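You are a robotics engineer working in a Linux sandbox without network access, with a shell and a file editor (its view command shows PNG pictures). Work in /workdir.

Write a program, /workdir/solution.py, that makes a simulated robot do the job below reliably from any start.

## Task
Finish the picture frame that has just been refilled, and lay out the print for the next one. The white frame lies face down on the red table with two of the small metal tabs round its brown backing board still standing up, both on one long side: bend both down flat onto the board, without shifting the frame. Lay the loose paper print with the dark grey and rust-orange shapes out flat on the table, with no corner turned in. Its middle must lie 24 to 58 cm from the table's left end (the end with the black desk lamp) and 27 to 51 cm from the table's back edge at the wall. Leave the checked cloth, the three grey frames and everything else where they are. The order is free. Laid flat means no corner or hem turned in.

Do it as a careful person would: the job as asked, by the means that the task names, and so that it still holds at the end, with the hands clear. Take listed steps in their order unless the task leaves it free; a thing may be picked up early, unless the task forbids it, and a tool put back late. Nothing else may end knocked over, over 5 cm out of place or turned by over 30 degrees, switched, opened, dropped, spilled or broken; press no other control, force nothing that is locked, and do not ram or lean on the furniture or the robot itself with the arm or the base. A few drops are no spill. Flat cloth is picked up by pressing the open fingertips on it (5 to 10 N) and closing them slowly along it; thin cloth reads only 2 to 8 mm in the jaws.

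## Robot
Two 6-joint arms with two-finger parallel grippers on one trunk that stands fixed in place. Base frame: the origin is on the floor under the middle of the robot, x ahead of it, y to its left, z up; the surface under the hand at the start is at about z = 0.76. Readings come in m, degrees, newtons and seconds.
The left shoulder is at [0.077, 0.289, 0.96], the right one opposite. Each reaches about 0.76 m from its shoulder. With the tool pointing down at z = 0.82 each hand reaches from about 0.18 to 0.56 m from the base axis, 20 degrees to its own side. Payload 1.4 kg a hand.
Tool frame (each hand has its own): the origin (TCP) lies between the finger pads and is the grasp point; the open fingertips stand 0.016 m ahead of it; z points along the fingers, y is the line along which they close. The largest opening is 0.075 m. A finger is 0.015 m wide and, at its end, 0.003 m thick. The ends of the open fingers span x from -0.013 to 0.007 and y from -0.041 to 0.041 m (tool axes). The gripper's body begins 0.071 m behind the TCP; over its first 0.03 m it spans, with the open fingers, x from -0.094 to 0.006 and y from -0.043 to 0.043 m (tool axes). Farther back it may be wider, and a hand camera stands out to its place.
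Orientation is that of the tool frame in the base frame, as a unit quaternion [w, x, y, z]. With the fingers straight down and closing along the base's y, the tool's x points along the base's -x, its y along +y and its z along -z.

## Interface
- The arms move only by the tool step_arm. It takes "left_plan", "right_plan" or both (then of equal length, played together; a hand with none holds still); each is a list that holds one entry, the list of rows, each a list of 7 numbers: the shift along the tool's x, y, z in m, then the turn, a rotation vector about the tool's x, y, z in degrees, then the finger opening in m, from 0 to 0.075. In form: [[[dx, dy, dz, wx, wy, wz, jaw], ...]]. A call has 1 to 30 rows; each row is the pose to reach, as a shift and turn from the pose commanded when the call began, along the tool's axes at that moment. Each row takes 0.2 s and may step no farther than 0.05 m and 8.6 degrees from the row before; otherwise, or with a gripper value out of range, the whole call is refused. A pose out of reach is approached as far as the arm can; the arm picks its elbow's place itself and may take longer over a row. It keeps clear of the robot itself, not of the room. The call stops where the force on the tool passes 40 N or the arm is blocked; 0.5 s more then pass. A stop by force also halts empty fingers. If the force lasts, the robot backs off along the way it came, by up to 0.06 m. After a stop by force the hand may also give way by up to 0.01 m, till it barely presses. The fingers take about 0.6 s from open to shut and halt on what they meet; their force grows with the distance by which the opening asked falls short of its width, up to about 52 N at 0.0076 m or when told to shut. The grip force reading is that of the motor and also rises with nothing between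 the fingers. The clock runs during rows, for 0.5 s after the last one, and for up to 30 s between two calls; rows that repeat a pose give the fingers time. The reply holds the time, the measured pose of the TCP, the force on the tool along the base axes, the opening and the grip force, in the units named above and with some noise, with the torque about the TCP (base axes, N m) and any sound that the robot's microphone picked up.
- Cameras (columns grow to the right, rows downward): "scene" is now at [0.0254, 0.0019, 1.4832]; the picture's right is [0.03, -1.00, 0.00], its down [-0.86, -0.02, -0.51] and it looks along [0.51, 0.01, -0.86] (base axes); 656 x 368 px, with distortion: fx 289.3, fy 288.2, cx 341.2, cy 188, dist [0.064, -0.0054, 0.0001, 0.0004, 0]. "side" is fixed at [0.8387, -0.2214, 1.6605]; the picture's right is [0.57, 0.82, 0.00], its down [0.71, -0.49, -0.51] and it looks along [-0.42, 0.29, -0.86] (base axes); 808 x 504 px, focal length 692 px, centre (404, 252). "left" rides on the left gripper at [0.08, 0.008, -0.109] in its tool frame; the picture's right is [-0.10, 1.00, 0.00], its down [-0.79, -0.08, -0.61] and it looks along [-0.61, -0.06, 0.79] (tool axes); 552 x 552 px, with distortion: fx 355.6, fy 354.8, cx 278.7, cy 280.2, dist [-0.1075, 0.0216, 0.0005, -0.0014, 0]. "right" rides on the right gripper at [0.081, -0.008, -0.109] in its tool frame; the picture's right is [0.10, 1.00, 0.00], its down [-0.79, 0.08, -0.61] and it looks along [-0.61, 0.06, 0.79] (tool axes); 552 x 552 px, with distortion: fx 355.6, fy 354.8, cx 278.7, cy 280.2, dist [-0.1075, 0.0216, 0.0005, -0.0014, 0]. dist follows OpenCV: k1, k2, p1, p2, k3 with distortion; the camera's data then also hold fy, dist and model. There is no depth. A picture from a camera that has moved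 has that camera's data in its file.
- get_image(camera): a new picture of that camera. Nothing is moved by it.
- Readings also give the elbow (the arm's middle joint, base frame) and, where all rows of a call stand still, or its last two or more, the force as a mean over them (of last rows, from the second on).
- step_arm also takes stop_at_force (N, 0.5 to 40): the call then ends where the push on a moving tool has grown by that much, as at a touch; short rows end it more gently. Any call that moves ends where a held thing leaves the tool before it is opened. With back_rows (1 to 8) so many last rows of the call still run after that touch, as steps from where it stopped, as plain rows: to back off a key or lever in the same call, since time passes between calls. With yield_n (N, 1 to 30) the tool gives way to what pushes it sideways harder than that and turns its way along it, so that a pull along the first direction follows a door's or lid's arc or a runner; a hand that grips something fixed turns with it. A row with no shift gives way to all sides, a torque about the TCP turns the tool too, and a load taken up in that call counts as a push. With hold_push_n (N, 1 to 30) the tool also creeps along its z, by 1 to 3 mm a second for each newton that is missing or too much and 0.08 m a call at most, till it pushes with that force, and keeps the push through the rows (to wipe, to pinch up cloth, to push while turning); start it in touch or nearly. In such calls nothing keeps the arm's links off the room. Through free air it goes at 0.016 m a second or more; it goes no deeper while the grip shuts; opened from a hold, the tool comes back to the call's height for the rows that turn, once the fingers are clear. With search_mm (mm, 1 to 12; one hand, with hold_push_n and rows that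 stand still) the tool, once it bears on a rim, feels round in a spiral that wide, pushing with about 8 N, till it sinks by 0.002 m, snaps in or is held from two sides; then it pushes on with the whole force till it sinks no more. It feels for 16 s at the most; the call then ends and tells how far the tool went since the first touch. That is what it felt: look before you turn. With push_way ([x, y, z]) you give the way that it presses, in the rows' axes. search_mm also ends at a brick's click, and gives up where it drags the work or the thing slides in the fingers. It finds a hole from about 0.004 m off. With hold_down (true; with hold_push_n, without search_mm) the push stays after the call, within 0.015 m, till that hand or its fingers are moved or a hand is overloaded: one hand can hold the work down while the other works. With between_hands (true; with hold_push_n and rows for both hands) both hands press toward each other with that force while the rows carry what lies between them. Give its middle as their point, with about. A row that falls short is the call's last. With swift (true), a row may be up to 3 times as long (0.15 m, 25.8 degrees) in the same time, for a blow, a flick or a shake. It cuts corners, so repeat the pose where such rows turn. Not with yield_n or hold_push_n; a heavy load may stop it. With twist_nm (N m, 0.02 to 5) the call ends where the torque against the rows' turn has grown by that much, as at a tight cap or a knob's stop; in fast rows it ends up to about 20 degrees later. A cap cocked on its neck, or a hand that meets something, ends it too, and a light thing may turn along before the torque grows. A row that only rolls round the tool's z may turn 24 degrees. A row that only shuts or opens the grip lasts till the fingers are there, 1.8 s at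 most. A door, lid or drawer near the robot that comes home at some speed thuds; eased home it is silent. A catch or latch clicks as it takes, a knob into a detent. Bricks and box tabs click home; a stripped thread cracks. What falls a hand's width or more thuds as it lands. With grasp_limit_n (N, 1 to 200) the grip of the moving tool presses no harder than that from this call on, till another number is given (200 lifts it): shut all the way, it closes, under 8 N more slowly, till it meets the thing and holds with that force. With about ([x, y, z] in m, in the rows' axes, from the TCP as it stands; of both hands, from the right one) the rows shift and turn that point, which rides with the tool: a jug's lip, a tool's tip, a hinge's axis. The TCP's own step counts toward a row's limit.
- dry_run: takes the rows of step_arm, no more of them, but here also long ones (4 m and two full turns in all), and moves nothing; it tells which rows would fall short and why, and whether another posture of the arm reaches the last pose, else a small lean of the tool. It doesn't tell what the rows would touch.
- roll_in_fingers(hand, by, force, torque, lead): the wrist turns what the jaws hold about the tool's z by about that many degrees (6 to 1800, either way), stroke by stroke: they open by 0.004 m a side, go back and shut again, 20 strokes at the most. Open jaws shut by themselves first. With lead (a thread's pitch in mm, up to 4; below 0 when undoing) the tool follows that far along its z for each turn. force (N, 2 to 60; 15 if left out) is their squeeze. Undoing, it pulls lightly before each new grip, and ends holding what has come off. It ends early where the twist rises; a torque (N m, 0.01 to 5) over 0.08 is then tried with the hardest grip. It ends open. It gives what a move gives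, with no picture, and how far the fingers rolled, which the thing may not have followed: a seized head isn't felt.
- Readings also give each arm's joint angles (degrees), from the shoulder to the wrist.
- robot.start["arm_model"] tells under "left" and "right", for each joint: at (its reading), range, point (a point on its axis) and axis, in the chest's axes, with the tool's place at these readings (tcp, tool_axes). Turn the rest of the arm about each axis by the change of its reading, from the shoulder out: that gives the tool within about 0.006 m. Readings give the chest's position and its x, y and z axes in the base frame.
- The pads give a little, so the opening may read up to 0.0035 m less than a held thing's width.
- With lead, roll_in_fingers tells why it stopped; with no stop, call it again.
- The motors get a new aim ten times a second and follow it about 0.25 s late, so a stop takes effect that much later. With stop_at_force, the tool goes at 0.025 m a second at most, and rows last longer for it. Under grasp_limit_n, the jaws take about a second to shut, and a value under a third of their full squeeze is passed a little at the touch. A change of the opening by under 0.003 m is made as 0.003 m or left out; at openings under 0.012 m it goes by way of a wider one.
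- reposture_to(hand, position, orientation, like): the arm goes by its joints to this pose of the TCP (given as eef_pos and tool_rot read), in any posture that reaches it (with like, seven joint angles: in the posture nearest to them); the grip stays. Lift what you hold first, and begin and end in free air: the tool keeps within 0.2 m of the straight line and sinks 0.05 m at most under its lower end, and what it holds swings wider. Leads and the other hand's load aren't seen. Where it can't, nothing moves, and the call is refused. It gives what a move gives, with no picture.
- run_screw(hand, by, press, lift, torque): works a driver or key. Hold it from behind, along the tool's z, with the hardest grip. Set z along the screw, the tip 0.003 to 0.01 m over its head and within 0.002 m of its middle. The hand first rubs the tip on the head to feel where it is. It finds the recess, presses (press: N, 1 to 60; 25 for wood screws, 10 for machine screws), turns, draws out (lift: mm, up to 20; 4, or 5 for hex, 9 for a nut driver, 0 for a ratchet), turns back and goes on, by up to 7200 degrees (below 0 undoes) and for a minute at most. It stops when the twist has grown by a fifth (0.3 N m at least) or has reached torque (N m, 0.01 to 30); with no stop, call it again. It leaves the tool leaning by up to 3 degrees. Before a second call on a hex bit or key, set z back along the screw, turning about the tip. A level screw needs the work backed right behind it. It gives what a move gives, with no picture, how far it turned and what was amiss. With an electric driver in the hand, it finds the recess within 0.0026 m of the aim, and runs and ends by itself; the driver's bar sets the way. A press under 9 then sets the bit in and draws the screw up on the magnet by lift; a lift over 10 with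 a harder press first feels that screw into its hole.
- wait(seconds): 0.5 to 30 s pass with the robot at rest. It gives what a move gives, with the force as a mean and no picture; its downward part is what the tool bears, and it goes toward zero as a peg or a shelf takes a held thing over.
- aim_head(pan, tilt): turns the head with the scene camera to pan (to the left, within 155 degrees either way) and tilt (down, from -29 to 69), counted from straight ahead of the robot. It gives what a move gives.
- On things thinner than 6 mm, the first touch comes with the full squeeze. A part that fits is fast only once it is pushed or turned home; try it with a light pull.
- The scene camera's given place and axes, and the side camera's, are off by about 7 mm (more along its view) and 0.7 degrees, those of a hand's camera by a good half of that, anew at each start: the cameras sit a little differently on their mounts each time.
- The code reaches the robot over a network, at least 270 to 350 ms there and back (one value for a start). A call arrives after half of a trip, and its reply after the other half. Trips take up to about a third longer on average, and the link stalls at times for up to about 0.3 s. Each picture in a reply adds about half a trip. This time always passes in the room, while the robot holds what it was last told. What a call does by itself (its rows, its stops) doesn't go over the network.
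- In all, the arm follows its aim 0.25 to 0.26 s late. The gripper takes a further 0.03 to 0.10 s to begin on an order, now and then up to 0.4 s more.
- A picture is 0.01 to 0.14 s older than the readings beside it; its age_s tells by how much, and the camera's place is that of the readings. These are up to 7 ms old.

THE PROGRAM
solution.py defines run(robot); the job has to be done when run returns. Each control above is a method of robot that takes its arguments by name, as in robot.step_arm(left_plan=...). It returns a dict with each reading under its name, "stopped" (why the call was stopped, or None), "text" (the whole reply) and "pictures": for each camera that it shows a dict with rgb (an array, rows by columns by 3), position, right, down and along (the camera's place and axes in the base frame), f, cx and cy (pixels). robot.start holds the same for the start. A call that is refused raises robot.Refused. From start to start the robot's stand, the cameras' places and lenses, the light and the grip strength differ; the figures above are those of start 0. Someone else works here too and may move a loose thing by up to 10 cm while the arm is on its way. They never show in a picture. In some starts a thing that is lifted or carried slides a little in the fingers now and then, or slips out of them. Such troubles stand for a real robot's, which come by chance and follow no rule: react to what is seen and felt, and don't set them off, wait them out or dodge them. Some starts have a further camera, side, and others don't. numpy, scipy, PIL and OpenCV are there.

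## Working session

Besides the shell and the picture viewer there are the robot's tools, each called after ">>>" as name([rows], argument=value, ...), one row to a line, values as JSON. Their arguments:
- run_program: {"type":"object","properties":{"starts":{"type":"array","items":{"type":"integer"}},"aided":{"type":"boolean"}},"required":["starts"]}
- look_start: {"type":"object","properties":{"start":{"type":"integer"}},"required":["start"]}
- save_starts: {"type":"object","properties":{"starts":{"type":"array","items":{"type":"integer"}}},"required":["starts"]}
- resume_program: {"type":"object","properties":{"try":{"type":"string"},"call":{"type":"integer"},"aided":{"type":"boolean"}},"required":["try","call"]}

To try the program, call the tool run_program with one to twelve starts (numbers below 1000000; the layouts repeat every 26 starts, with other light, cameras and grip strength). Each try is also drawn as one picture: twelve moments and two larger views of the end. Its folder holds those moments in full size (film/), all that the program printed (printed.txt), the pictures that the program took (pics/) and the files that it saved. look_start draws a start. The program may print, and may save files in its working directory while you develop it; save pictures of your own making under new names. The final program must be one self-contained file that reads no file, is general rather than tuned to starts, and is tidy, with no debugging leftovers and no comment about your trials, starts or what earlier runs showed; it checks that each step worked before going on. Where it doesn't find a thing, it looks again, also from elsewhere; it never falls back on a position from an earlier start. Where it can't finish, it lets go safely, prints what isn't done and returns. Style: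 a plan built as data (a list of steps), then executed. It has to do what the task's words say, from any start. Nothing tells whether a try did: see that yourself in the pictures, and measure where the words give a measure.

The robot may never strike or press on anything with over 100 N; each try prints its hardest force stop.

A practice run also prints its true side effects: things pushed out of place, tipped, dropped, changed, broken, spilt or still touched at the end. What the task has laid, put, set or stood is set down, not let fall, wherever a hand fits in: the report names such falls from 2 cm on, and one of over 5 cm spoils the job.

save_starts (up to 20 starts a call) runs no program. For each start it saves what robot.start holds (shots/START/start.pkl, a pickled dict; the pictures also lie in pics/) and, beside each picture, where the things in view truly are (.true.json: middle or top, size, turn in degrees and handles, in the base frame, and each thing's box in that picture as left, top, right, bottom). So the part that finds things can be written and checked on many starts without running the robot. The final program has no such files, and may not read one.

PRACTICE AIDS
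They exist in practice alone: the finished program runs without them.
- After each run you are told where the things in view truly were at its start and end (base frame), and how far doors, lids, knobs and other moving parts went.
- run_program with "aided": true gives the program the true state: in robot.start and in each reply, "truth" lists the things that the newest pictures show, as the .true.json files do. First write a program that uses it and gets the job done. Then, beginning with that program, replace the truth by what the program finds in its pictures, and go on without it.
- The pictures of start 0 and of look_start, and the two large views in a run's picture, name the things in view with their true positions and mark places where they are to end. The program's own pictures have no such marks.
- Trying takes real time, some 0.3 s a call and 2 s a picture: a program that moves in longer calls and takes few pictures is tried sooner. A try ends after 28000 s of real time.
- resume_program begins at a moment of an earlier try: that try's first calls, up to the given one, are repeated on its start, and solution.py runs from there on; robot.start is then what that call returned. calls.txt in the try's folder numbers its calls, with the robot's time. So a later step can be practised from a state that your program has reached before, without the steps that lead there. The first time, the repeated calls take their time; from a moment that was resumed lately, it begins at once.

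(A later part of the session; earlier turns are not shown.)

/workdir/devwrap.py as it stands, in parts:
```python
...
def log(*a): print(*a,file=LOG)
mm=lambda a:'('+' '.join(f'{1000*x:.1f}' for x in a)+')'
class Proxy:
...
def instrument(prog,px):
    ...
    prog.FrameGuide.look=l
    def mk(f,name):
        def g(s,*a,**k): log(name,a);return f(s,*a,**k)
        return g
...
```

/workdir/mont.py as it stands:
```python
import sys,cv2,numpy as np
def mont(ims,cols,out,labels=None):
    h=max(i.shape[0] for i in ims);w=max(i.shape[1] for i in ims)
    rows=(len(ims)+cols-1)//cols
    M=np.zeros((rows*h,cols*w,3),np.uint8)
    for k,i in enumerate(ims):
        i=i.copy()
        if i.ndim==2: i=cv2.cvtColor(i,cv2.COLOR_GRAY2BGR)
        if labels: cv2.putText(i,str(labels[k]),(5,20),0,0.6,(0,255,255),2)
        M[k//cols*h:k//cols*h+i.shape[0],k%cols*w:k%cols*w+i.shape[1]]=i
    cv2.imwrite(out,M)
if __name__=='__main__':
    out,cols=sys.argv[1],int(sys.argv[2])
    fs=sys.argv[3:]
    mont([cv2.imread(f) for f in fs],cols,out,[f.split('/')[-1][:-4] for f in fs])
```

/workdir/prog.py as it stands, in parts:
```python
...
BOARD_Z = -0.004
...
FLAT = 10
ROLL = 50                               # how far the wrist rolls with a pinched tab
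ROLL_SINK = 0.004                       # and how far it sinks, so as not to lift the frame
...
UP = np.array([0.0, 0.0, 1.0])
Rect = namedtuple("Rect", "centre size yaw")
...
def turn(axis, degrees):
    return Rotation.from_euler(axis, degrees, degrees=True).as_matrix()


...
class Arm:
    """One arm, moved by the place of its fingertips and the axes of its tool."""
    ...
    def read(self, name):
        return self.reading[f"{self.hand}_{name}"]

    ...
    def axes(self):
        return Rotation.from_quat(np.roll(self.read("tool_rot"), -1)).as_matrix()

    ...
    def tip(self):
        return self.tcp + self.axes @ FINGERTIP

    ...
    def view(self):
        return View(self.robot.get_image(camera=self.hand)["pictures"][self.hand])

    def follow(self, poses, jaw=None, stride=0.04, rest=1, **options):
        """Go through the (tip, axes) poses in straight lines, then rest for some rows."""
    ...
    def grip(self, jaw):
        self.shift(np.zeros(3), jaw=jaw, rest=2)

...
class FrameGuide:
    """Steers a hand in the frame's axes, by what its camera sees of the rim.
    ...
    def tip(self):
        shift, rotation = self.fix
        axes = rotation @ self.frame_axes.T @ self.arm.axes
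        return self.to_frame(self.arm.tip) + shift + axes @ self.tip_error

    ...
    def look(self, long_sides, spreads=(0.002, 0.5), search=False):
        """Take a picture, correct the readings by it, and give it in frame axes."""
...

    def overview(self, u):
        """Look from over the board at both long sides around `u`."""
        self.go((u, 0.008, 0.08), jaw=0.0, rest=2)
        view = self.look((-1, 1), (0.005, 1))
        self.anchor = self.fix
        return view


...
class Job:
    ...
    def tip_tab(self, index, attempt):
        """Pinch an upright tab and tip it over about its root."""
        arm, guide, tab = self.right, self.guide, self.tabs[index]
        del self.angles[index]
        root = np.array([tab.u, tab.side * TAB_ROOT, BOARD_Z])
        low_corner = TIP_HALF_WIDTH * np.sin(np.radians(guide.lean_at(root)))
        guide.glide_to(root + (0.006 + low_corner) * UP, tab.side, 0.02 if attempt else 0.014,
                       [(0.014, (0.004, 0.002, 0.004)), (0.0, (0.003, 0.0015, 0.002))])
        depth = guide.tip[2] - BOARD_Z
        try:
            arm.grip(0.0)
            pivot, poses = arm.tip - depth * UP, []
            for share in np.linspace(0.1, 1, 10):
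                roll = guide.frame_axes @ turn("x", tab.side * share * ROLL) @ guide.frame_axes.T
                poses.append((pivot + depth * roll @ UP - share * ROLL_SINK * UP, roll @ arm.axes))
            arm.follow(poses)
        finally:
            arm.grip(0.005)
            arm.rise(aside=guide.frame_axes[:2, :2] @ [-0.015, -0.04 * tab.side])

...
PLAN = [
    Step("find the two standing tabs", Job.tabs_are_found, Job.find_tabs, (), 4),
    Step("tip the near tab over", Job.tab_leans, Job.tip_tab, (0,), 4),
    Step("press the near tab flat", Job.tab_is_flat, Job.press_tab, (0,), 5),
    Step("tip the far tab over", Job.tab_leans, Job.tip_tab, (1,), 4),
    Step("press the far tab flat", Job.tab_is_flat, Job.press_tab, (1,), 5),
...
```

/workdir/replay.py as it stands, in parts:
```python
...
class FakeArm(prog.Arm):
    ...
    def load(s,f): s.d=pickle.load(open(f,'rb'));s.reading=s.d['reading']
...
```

```bash
cd /workdir && for s in 3 8 10 11 12; do echo == $s; sed -e 's/cl=\[[^]]*\]//; s/pr=\[[^]]*\],1.0//' runs/018_start$s/log.txt | grep ' r t=' | grep -B1 hold_push | cut -c1-150; done; cat pm.py
```

```text
== 3
  [31] r t=46.2 n=7 p=(373.1 -244.7 804.5) F=[-1.3, 0.1, 1.1] gap=0.0 G=42.3     fr=[0.451, -0.341],-90.0 l=40.8 
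  [33] r t=50.2 n=13 p=(373.4 -247.3 787.1) F=[-2.7, -0.4, 18.6] gap=0.0 G=43.3 {'hold_push_n': 18}    fr=[0.451, -0.34],-90.0 l=-0.0 
--
  [62] r t=93.5 n=8 p=(521.3 -247.8 801.3) F=[-6.1, -0.8, 0.6] gap=0.0 G=42.1     fr=[0.452, -0.342],-90.0 l=-0.0  u=41.5
  [64] r t=97.7 n=13 p=(525.9 -249.5 785.4) F=[-4.7, -0.3, 15.1] gap=0.0 G=42.3 {'hold_push_n': 18}    fr=[0.452, -0.342],-90.0 l=-0.0  u=-0.0
== 8
  [31] r t=46.2 n=6 p=(317.7 -303.3 807.2) F=[-1.3, 0.6, 1.8] gap=0.0 G=41.1     fr=[0.401, -0.396],-89.0 l=42.6 
  [33] r t=50.3 n=13 p=(318.0 -305.9 792.5) F=[-1.6, 1.3, 18.8] gap=0.0 G=40.3 {'hold_push_n': 18}    fr=[0.401, -0.396],-89.0 l=-0.0 
--
  [59] r t=89.2 n=8 p=(466.4 -308.2 804.8) F=[-4.4, -0.6, 0.1] gap=0.0 G=40.6     fr=[0.4, -0.403],-89.0  u=43.4
  [61] r t=93.2 n=13 p=(470.2 -310.4 788.7) F=[-3.2, -0.5, 17.3] gap=0.0 G=40.4 {'hold_push_n': 18}    fr=[0.4, -0.403],-89.0  u=-0.0
== 10
  [31] r t=44.2 n=8 p=(274.6 -287.5 804.4) F=[-3.0, 0.9, 1.1] gap=0.0 G=38.5     fr=[0.352, -0.386],-91.0 l=43.4  u=90.0
  [33] r t=48.1 n=13 p=(279.6 -290.0 786.6) F=[-2.9, 0.8, 20.2] gap=0.0 G=39.0 {'hold_push_n': 18}    fr=[0.352, -0.386],-91.0 l=-0.0  u=90.0
--
  [55] r t=79.8 n=8 p=(426.9 -290.8 806.8) F=[-4.2, 0.6, 1.6] gap=0.0 G=38.7     fr=[0.354, -0.386],-92.0  u=45.2
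  [57] r t=83.7 n=13 p=(432.0 -293.8 785.9) F=[-1.3, -0.2, 16.5] gap=0.0 G=38.6 {'hold_push_n': 18}    fr=[0.354, -0.386],-92.0  u=-0.0
== 11
  [31] r t=45.3 n=6 p=(319.5 -296.2 807.0) F=[-0.2, 0.6, 0.7] gap=0.0 G=40.5     fr=[0.4, -0.392],-90.0 l=41.9 
  [33] r t=49.3 n=13 p=(322.0 -298.5 789.6) F=[-1.1, 0.0, 17.6] gap=0.0 G=40.2 {'hold_push_n': 18}    fr=[0.4, -0.392],-90.0 l=-0.0 
--
  [55] r t=81.7 n=8 p=(470.5 -299.6 803.3) F=[-4.9, 0.7, 1.1] gap=0.0 G=40.3     fr=[0.4, -0.395],-90.0  u=39.7
  [57] r t=85.7 n=13 p=(475.5 -302.1 786.7) F=[-4.1, 0.4, 16.7] gap=0.0 G=40.0 {'hold_push_n': 18}    fr=[0.4, -0.395],-90.0  u=-0.0
== 12
  [29] r t=43.6 n=7 p=(371.2 -245.1 800.9) F=[-6.1, -1.2, 1.3] gap=0.0 G=44.3     fr=[0.451, -0.341],-90.0 l=41.5 
  [31] r t=47.5 n=13 p=(373.4 -247.7 786.8) F=[-3.2, 0.4, 19.0] gap=0.0 G=44.5 {'hold_push_n': 18}    fr=[0.451, -0.341],-90.0 l=-0.0 
--
  [52] r t=78.4 n=7 p=(519.5 -247.2 801.5) F=[-4.1, -0.4, 1.2] gap=0.0 G=44.5     fr=[0.452, -0.343],-91.0 l=-0.0  u=42.0
  [54] r t=82.4 n=13 p=(522.7 -249.1 785.5) F=[-3.9, 0.6, 14.5] gap=0.0 G=44.1 {'hold_push_n': 18}    fr=[0.452, -0.343],-91.0 l=-0.0  u=2.5
import sys,glob,pickle,cv2,numpy as np
from mont import mont
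run=glob.glob(f'runs/{sys.argv[1]}*')[0];crop=None;ims=[];lab=[]
args=sys.argv[2:]
if args[0].startswith('c'): crop=[int(a) for a in args[0][1:].split(',')];args=args[1:]
for k in args:
    f=glob.glob(f'{run}/p{int(k):02d}_*.pkl')[0];d=pickle.load(open(f,'rb'))
    i=list(d['pictures'].values())[0]['rgb'][...,::-1]
    if crop: x,y,s,z=crop;i=cv2.resize(i[y-s:y+s,x-s:x+s],None,fx=z,fy=z,interpolation=cv2.INTER_CUBIC)
    ims.append(np.ascontiguousarray(i));lab.append(k)
mont(ims,min(len(ims),4 if crop else 3),'v/a.png',lab)
```

```bash
cd /workdir && cat > solution.py <<'E'
import sys
sys.path.insert(0,'/workdir')
import devwrap,prog,numpy as np
def run(robot):
    px=devwrap.Proxy(robot)
    arm=prog.Arm(px,'right')
    arm.view()
    t,a=arm.tip,arm.axes
    for k in range(8):
        rows=[np.r_[(-0.007*prog.UP)@a,0,0,0,0].tolist()]*3
        arm.reading=px.step_arm(right_plan=[rows]);arm.view()
        devwrap.log(arm.reading['right_joint angles'],arm.reading['right_wrist_torque'])
E
```

```text
(no output)
```

>>> resume_program(try="018_start9", call=61, aided=true)

```text
start 9: the program ran to its end; ended at 106 s after 17 calls; force stops 0; side effects: frame white is still touched; frame white back is still touched; frame white tab1 is still touched; picture: runs/019_start9/film.png
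truly, at the start (base frame, m): rust abstract print middle [0.711, 0.019, 0.761], its own corners [[0.567, 0.131, 0.761], [0.557, -0.079, 0.761], [0.854, -0.092, 0.761], [0.864, 0.118, 0.761]], 100% lying open; near left table part top [0.615, 0.32, 0.76], turned -90.0 degrees; white frame lower left tab middle [0.375, -0.234, 0.779], turned to 90.0 degrees (shut 0.0, open 92.0); white frame bottom tab middle [0.306, -0.34, 0.772], turned to -0.0 degrees (shut 0.0, open 92.0); white frame backing board middle [0.45, -0.34, 0.77], turned -90.0 degrees; white frame pane middle [0.45, -0.34, 0.768], turned -90.0 degrees; white picture frame middle [0.45, -0.34, 0.768], turned -90.0 degrees; white frame lower right tab middle [0.375, -0.44, 0.772], turned to -0.0 degrees (shut 0.0, open 92.0); right table drawer middle [0.447, -0.183, 0.671], slid to 0.0 (shut 0.0, open 0.34); white frame upper right tab middle [0.525, -0.44, 0.772], turned to -0.0 degrees (shut 0.0, open 92.0); checked cloth middle [0.599, -0.132, 0.766], its own corners [[0.664, -0.178, 0.765], [0.681, -0.206, 0.763], [0.686, -0.2, 0.761], [0.602, -0.121, 0.77]], 26% lying open
truly, at the end (base frame, m): rust abstract print middle [0.711, 0.019, 0.761], its own corners [[0.567, 0.131, 0.761], [0.557, -0.079, 0.761], [0.854, -0.092, 0.761], [0.864, 0.118, 0.761]], 100% lying open; near left table part top [0.615, 0.32, 0.76], turned -90.0 degrees; white frame lower left tab middle [0.409, -0.214, 0.772], turned to -0.0 degrees (shut 0.0, open 92.0); checked cloth middle [0.599, -0.132, 0.766], its own corners [[0.664, -0.178, 0.765], [0.681, -0.206, 0.763], [0.686, -0.2, 0.761], [0.602, -0.121, 0.77]], 26% lying open; white frame hanger ring middle [0.585, -0.339, 0.773], turned to -0.0 degrees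 (shut 0.0, open 165.0); white picture frame middle [0.47, -0.323, 0.768], turned -98.0 degrees; white frame backing board middle [0.469, -0.324, 0.77], turned -97.0 degrees; white frame pane middle [0.47, -0.323, 0.768], turned -98.0 degrees; right table drawer middle [0.447, -0.183, 0.671], slid to 0.0 (shut 0.0, open 0.34); white frame top tab middle [0.607, -0.387, 0.772], turned to -0.0 degrees (shut 0.0, open 92.0); left table drawer middle [0.447, 0.39, 0.671], slid to 0.0 (shut 0.0, open 0.34); spray bottle middle [0.53, 0.65, 0.895], turned -80.0 degrees; dry-wipe marker middle [0.576, 0.546, 0.769], turned -108.0 degrees; mansion picture frame middle [0.966, -0.211, 0.919], turned 90.0 degrees; mansion frame pane middle [0.966, -0.211, 0.918], turned 90.0 degrees; mansion photo middle [0.967, -0.211, 0.917], its own corners [[0.942, -0.106, 0.771], [0.942, -0.316, 0.771], [0.991, -0.316, 1.063], [0.991, -0.106, 1.063]], 20% lying open
truly, parts that move: white frame lower left tab turns from 0 (shut) to 92 (open) degrees: 90 at the start, -0 to 90 on the way, -0 at the end; white frame bottom tab turns from 0 (shut) to 92 (open) degrees: -0 at the start, -0 to -0 on the way, -0 at the end; white frame lower right tab turns from 0 (shut) to 92 (open) degrees: -0 at the start, -0 to -0 on the way, -0 at the end; right table drawer slides from 0 (shut) to 340 (open) mm: 0 at the start, 0 to 0 on the way, 0 at the end; white frame upper right tab turns from 0 (shut) to 92 (open) degrees: -0 at the start, -0 to -0 on the way, -0 at the end; left table drawer slides from 0 (shut) to 340 (open) mm: 0 at the start, 0 to 0 on the way, 0 at the end; spray bottle trigger turns from 0 (shut) to 20 (open) degrees: -0 at the start, -0 to -0 on the way, -0 at the end; white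 frame upper left tab turns from 0 (shut) to 92 (open) degrees: 49.5 at the start, 49.3 to 49.5 on the way, 49.3 at the end
```

```bash
cd /workdir && sed -e 's/cl=\[[^]]*\]//; s/pr=\[[^]]*\],1.0//' runs/019_start9/log.txt | grep -v pkl | cut -c1-170; python pm.py 019 c280,290,70,3 0 1 2 3 4 5 6 8
```

```text
  [2] r t=91.9 n=3 p=(533.7 -227.5 809.9) F=[-3.6, 0.1, 0.9] gap=0.0 G=38.1     fr=[0.458, -0.324],-96.0 l=-0.0  u=49.5
[9.0, 42.0, 0.0, 87.1, 27.9, 94.8, 14.9] [0.01, 0.02, -0.01]
  [4] r t=93.9 n=3 p=(536.1 -227.3 803.7) F=[0.2, 0.5, 1.1] gap=0.0 G=38.9     fr=[0.458, -0.324],-96.0 l=-0.0  u=49.5
[9.0, 42.9, 0.0, 87.2, 26.7, 94.8, 14.9] [0.03, 0.04, -0.03]
  [6] r t=95.9 n=3 p=(536.5 -227.2 802.8) F=[-0.8, 0.5, 3.7] gap=0.0 G=38.6     fr=[0.458, -0.324],-96.0 l=-0.0  u=49.5
[9.0, 43.0, 0.0, 87.2, 26.4, 94.7, 14.9] [-0.02, 0.11, -0.02]
  [8] r t=97.8 n=3 p=(539.3 -226.2 797.8) F=[-1.0, 0.9, 4.2] gap=0.0 G=38.2     fr=[0.459, -0.326],-96.0 l=-0.0  u=49.4
[9.0, 43.7, 0.0, 87.4, 25.1, 94.7, 14.9] [0.01, 0.09, -0.03]
  [10] r t=99.8 n=3 p=(539.5 -226.2 797.1) F=[0.9, 1.3, 8.0] gap=0.0 G=38.5     fr=[0.459, -0.326],-96.0 l=-0.0  u=49.4
[9.0, 43.8, 0.0, 87.4, 24.9, 94.7, 14.9] [-0.05, 0.22, -0.04]
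  [12] r t=101.7 n=3 p=(539.4 -226.3 796.3) F=[-0.2, 0.6, 10.8] gap=0.0 G=38.9     fr=[0.459, -0.326],-96.0 l=-0.0  u=49.4
[9.0, 43.9, 0.0, 87.5, 24.7, 94.7, 14.9] [-0.08, 0.32, -0.01]
  [14] r t=103.7 n=3 p=(539.9 -226.2 795.3) F=[-1.8, 0.0, 13.6] gap=0.0 G=38.3     fr=[0.459, -0.326],-96.0 l=-0.0  u=49.3
[9.0, 44.0, 0.0, 87.6, 24.4, 94.7, 14.8] [-0.09, 0.23, 0.01]
  [16] r t=105.7 n=3 p=(546.1 -225.4 792.5) F=[-3.7, 0.2, 13.3] gap=0.0 G=38.6     fr=[0.47, -0.323],-98.0 l=-0.0  u=49.3
[9.0, 44.4, 0.0, 87.8, 22.2, 94.7, 14.5] [-0.1, 0.22, 0.0]
```

View /workdir/v/a.png

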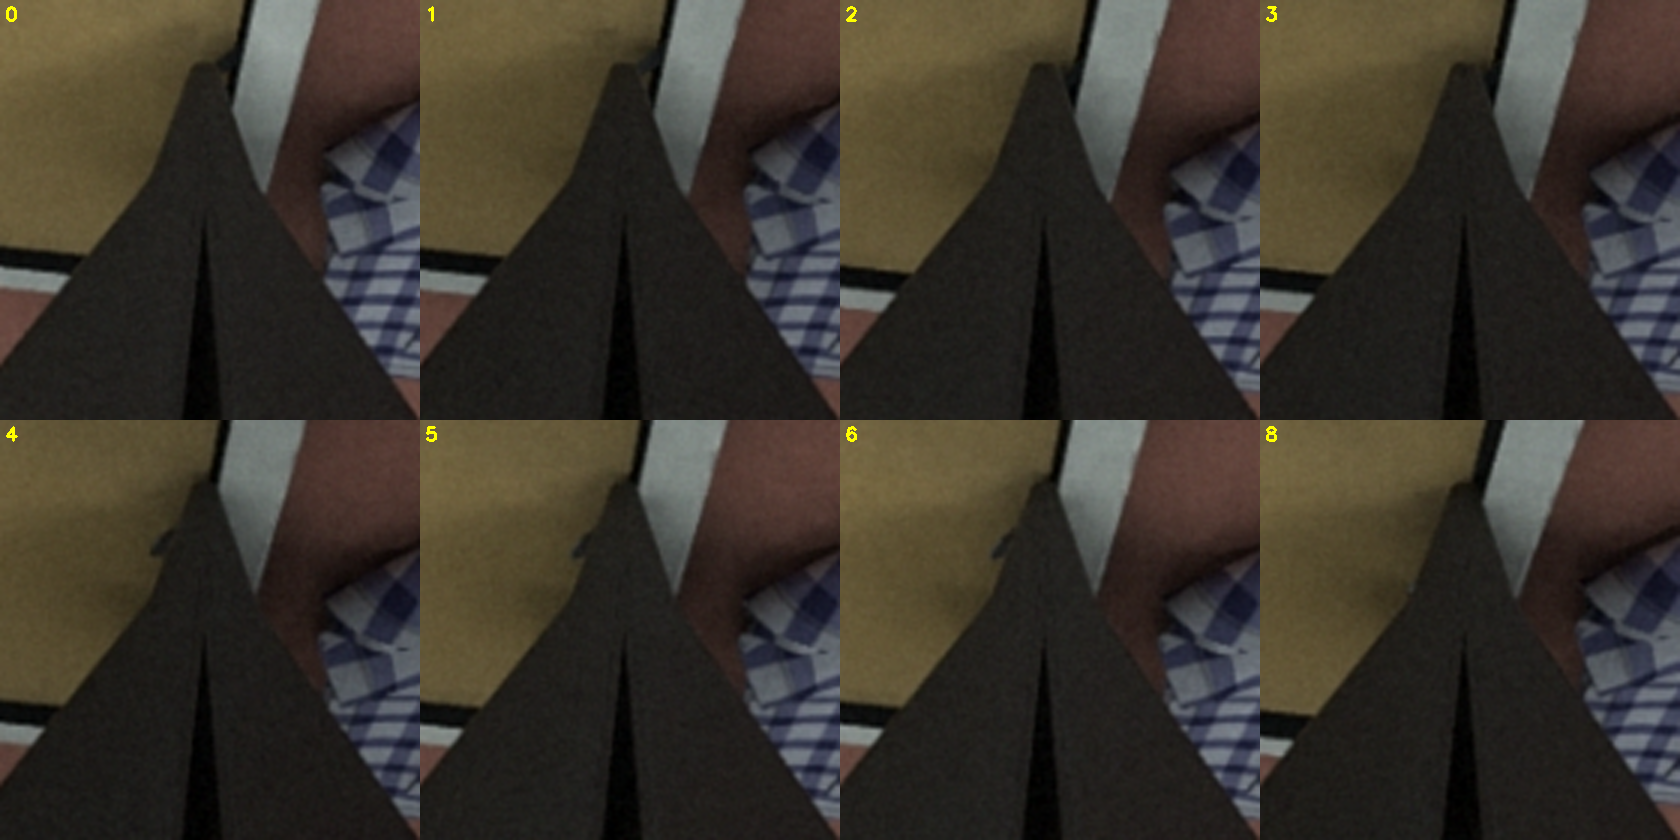

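```bash
cd /workdir && grep find_board runs/018_start9/log.txt; cat > t8.py <<'E'
import prog,pickle,glob,numpy as np,sys,re
from prog import *
np.set_printoptions(precision=1,suppress=True)
l=[x for x in open('runs/018_start9/log.txt') if 'find_board' in x][0]
n=[float(x) for x in re.findall(r'-?\d+\.\d+',l)]
class R: pass
for f in sorted(glob.glob(f'runs/{sys.argv[1]}*/p*_right.pkl')):
    d=pickle.load(open(f,'rb'))
    r=R();r.start=d['reading'];r.get_image=lambda camera:d
    g=FrameGuide(Arm(r,'right'),Rect(np.array(n[:2]),None,n[4]))
    g.anchor=(np.array([0.8,-23.5,-5.7])/1000,Rotation.from_rotvec([-2.5,5.4,7.7],degrees=True).as_matrix());g.tip_error=np.array([-5.1,-1.2,6])/1000
    v=g.look((1,),(0.004,1.5))
    print(f[-13:],g.tip*1000,g.fix[0]*1000,Rotation.from_matrix(g.fix[1]).as_rotvec(degrees=True))
E
python t8.py 019;python pm.py 019 c280,255,30,7 0 1 2 3 4 5 6 8
```

```text
       find_board -> Rect(centre=array([ 0.4713, -0.3525]), size=array([0.3   , 0.2125]), yaw=0.0)
p00_right.pkl [ 69.9 100.   13.1] [ -2.  -23.7  -5. ] [-2.7  5.2  7.6]
p01_right.pkl [ 73.4 100.1  10.4] [ -2.1 -23.3  -4.8] [-2.8  5.2  7.6]
p02_right.pkl [ 75.2 100.4   3.9] [ -2.8 -23.3  -5.1] [-2.8  5.2  7.6]
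p03_right.pkl [ 75.8 100.9   4. ] [ -2.6 -22.9  -4.1] [-2.8  5.3  7.6]
p04_right.pkl [ 77.9 104.7  -1.4] [ -3.5 -20.2  -4.6] [-2.7  5.4  8.3]
p05_right.pkl [ 78.1 104.8  -1.5] [ -3.5 -20.2  -4. ] [-2.7  5.4  8.3]
p06_right.pkl [ 78.1 104.4  -1.4] [ -3.4 -20.4  -3.2] [-2.7  5.4  8.3]
p07_right.pkl [ 78.6 104.8  -1.5] [ -3.5 -20.1  -2.3] [-2.7  5.4  8.3]
p08_right.pkl [ 79.1 104.9  -5.5] [ -9.6 -21.2  -3.7] [-2.5  6.3 10.1]
```

View /workdir/v/a.png

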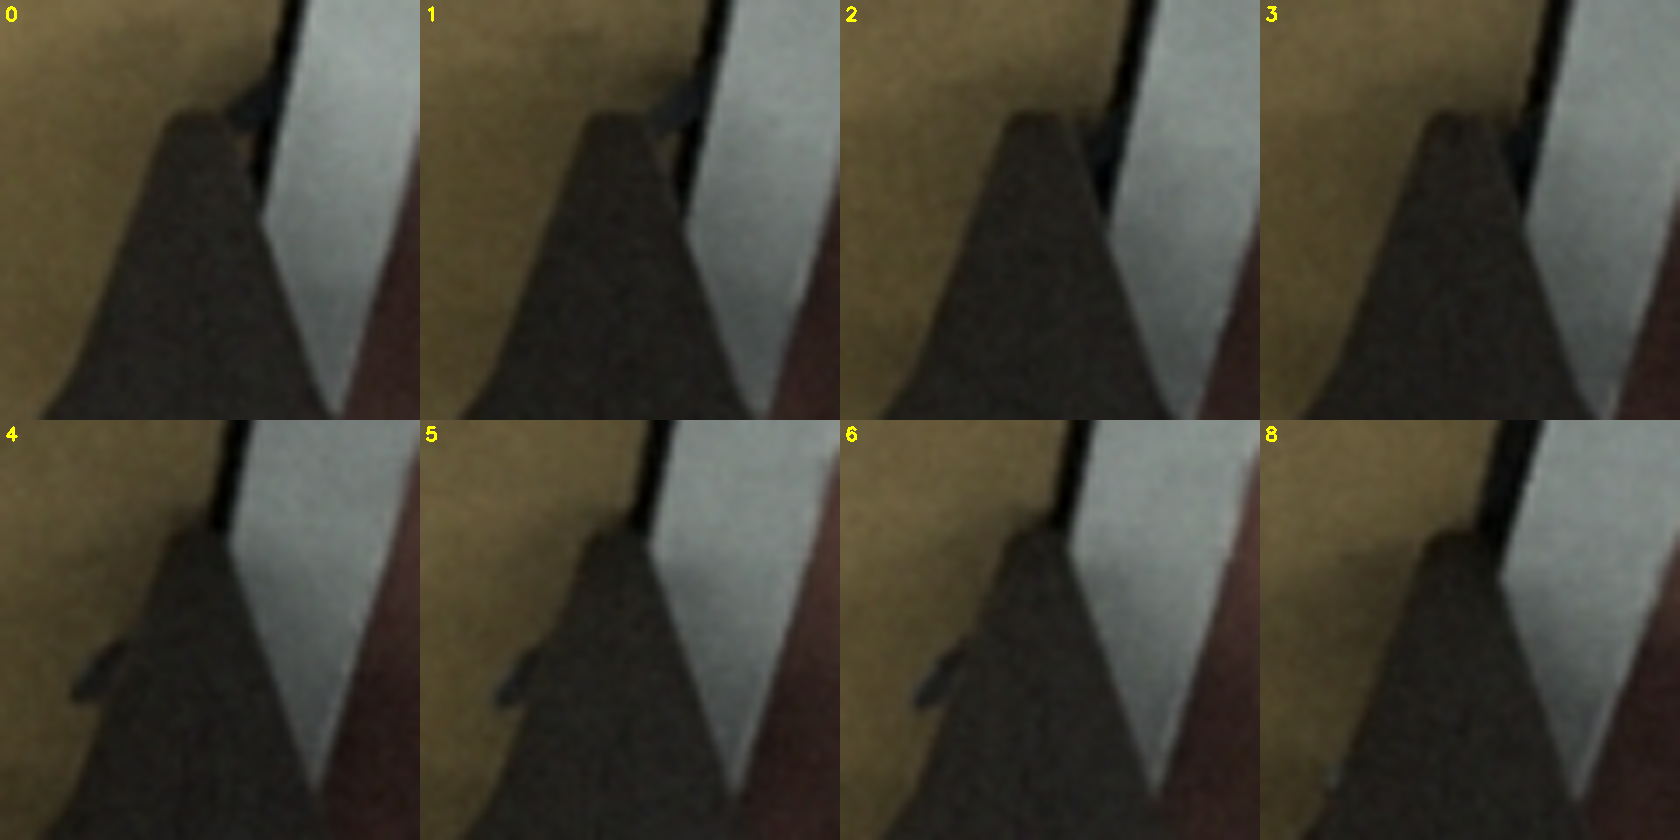

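```bash
cd /workdir && for d in runs/016_start* runs/018_start*; do echo -n "$d  "; grep -m4 'te=' $d/log.txt | tail -1 | sed 's/.*shift/shift/'; done; grep -v '^$' prog.py | sed -n '/^class FrameGuide/,/^# ---/p' | wc -l
```

```text
runs/016_start0  shift=(10.8 9.9 3.4) turn=[-2.9 -0.4  1.7] te=(7.5 -0.7 3.6)
runs/016_start2  shift=(9.8 17.9 0.6) turn=[ 0.6  2.5 -1.3] te=(3.1 -4.1 1.0)
runs/016_start3  shift=(-14.9 -1.8 8.8) turn=[-1.5 -1.5 -3.8] te=(-8.6 4.2 8.9)
runs/016_start4  shift=(4.0 1.8 -2.3) turn=[-0.3 -2.1  2.8] te=(2.7 2.1 -2.1)
runs/016_start6  shift=(10.8 12.2 1.3) turn=[ 2.2 -0.3  3.1] te=(1.8 0.1 -0.2)
runs/018_start10  shift=(5.5 -0.3 5.9) turn=[ 1.5  2.5 -0.2] te=(-5.5 1.4 6.4)
runs/018_start11  shift=(10.7 4.4 -0.1) turn=[-1.5 -5.2 -2.9] te=(-1.8 1.4 1.6)
runs/018_start12  shift=(-3.2 1.0 2.0) turn=[ 0.4 -1.5 -1. ] te=(-2.2 2.3 2.3)
runs/018_start3  shift=(-14.7 -1.3 8.8) turn=[-1.6 -1.5 -3.8] te=(-9.0 4.0 9.3)
runs/018_start8  shift=(13.3 -0.7 -0.1) turn=[-0.  -8.1 -5.1] te=(-7.6 -2.7 5.2)
runs/018_start9  shift=(13.6 -7.4 4.3) turn=[-0.3  4.9  2.3] te=(-5.1 -1.2 6.0)
81
```

```bash
cd /workdir
python - <<'E'
s=open('prog.py').read()
def rep(a,b,n=1):
    global s
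    assert s.count(a)==n,(a,s.count(a))
    s=s.replace(a,b)
rep('''    def overview(self, u):''','''    def roll(self, side):
        """Roll the hand inward about the line where the board lies under the fingertips."""
        arm, depth = self.arm, self.tip[2] - BOARD_Z
        to_read, poses = self.frame_axes @ self.fix[1].T, []
        for share in np.linspace(0.1, 1, 10):
            roll = turn("x", side * share * ROLL)
            by = depth * (roll @ UP - UP) - share * ROLL_SINK * UP
            poses.append((arm.tip + to_read @ by, to_read @ roll @ to_read.T @ arm.axes))
        arm.follow(poses)

    def overview(self, u):''')
a=s.index("        depth = guide.tip[2] - BOARD_Z\n");b=s.index("        finally:")
s=s[:a]+'''        try:
            arm.grip(0.0)
            guide.roll(tab.side)
'''+s[b:]
rep("ROLL = 50  ","ROLL = 53  ")
open('prog.py','w').write(s)
d=open('devwrap.py').read()
d=d.replace('''    def mk(f,name):''','''    fol=prog.Arm.follow
    def fo(s,poses,*a,**k):
        fol(s,poses,*a,**k)
        if len(poses)>=8: log(f"       ROLLERR {mm(s.tip-poses[-1][0])} {prog.Rotation.from_matrix(s.axes@poses[-1][1].T).as_rotvec(degrees=True).round(1)}")
    prog.Arm.follow=fo
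    def mk(f,name):''')
open('devwrap.py','w').write(d)
f=open('fr.py').read()
f=f.replace("        ev=''\n","        ev=''\n        if 'ROLLERR' in l: out.append('err'+l.split('ROLLERR ')[1].strip())\n")
open('fr.py','w').write(f)
E
cat > solution.py <<'E'
import sys
sys.path.insert(0,'/workdir')
import devwrap
def patch(prog,px): del prog.PLAN[5:7]
def run(robot): devwrap.run(robot,patch)
E
```

```text
(no output)
```

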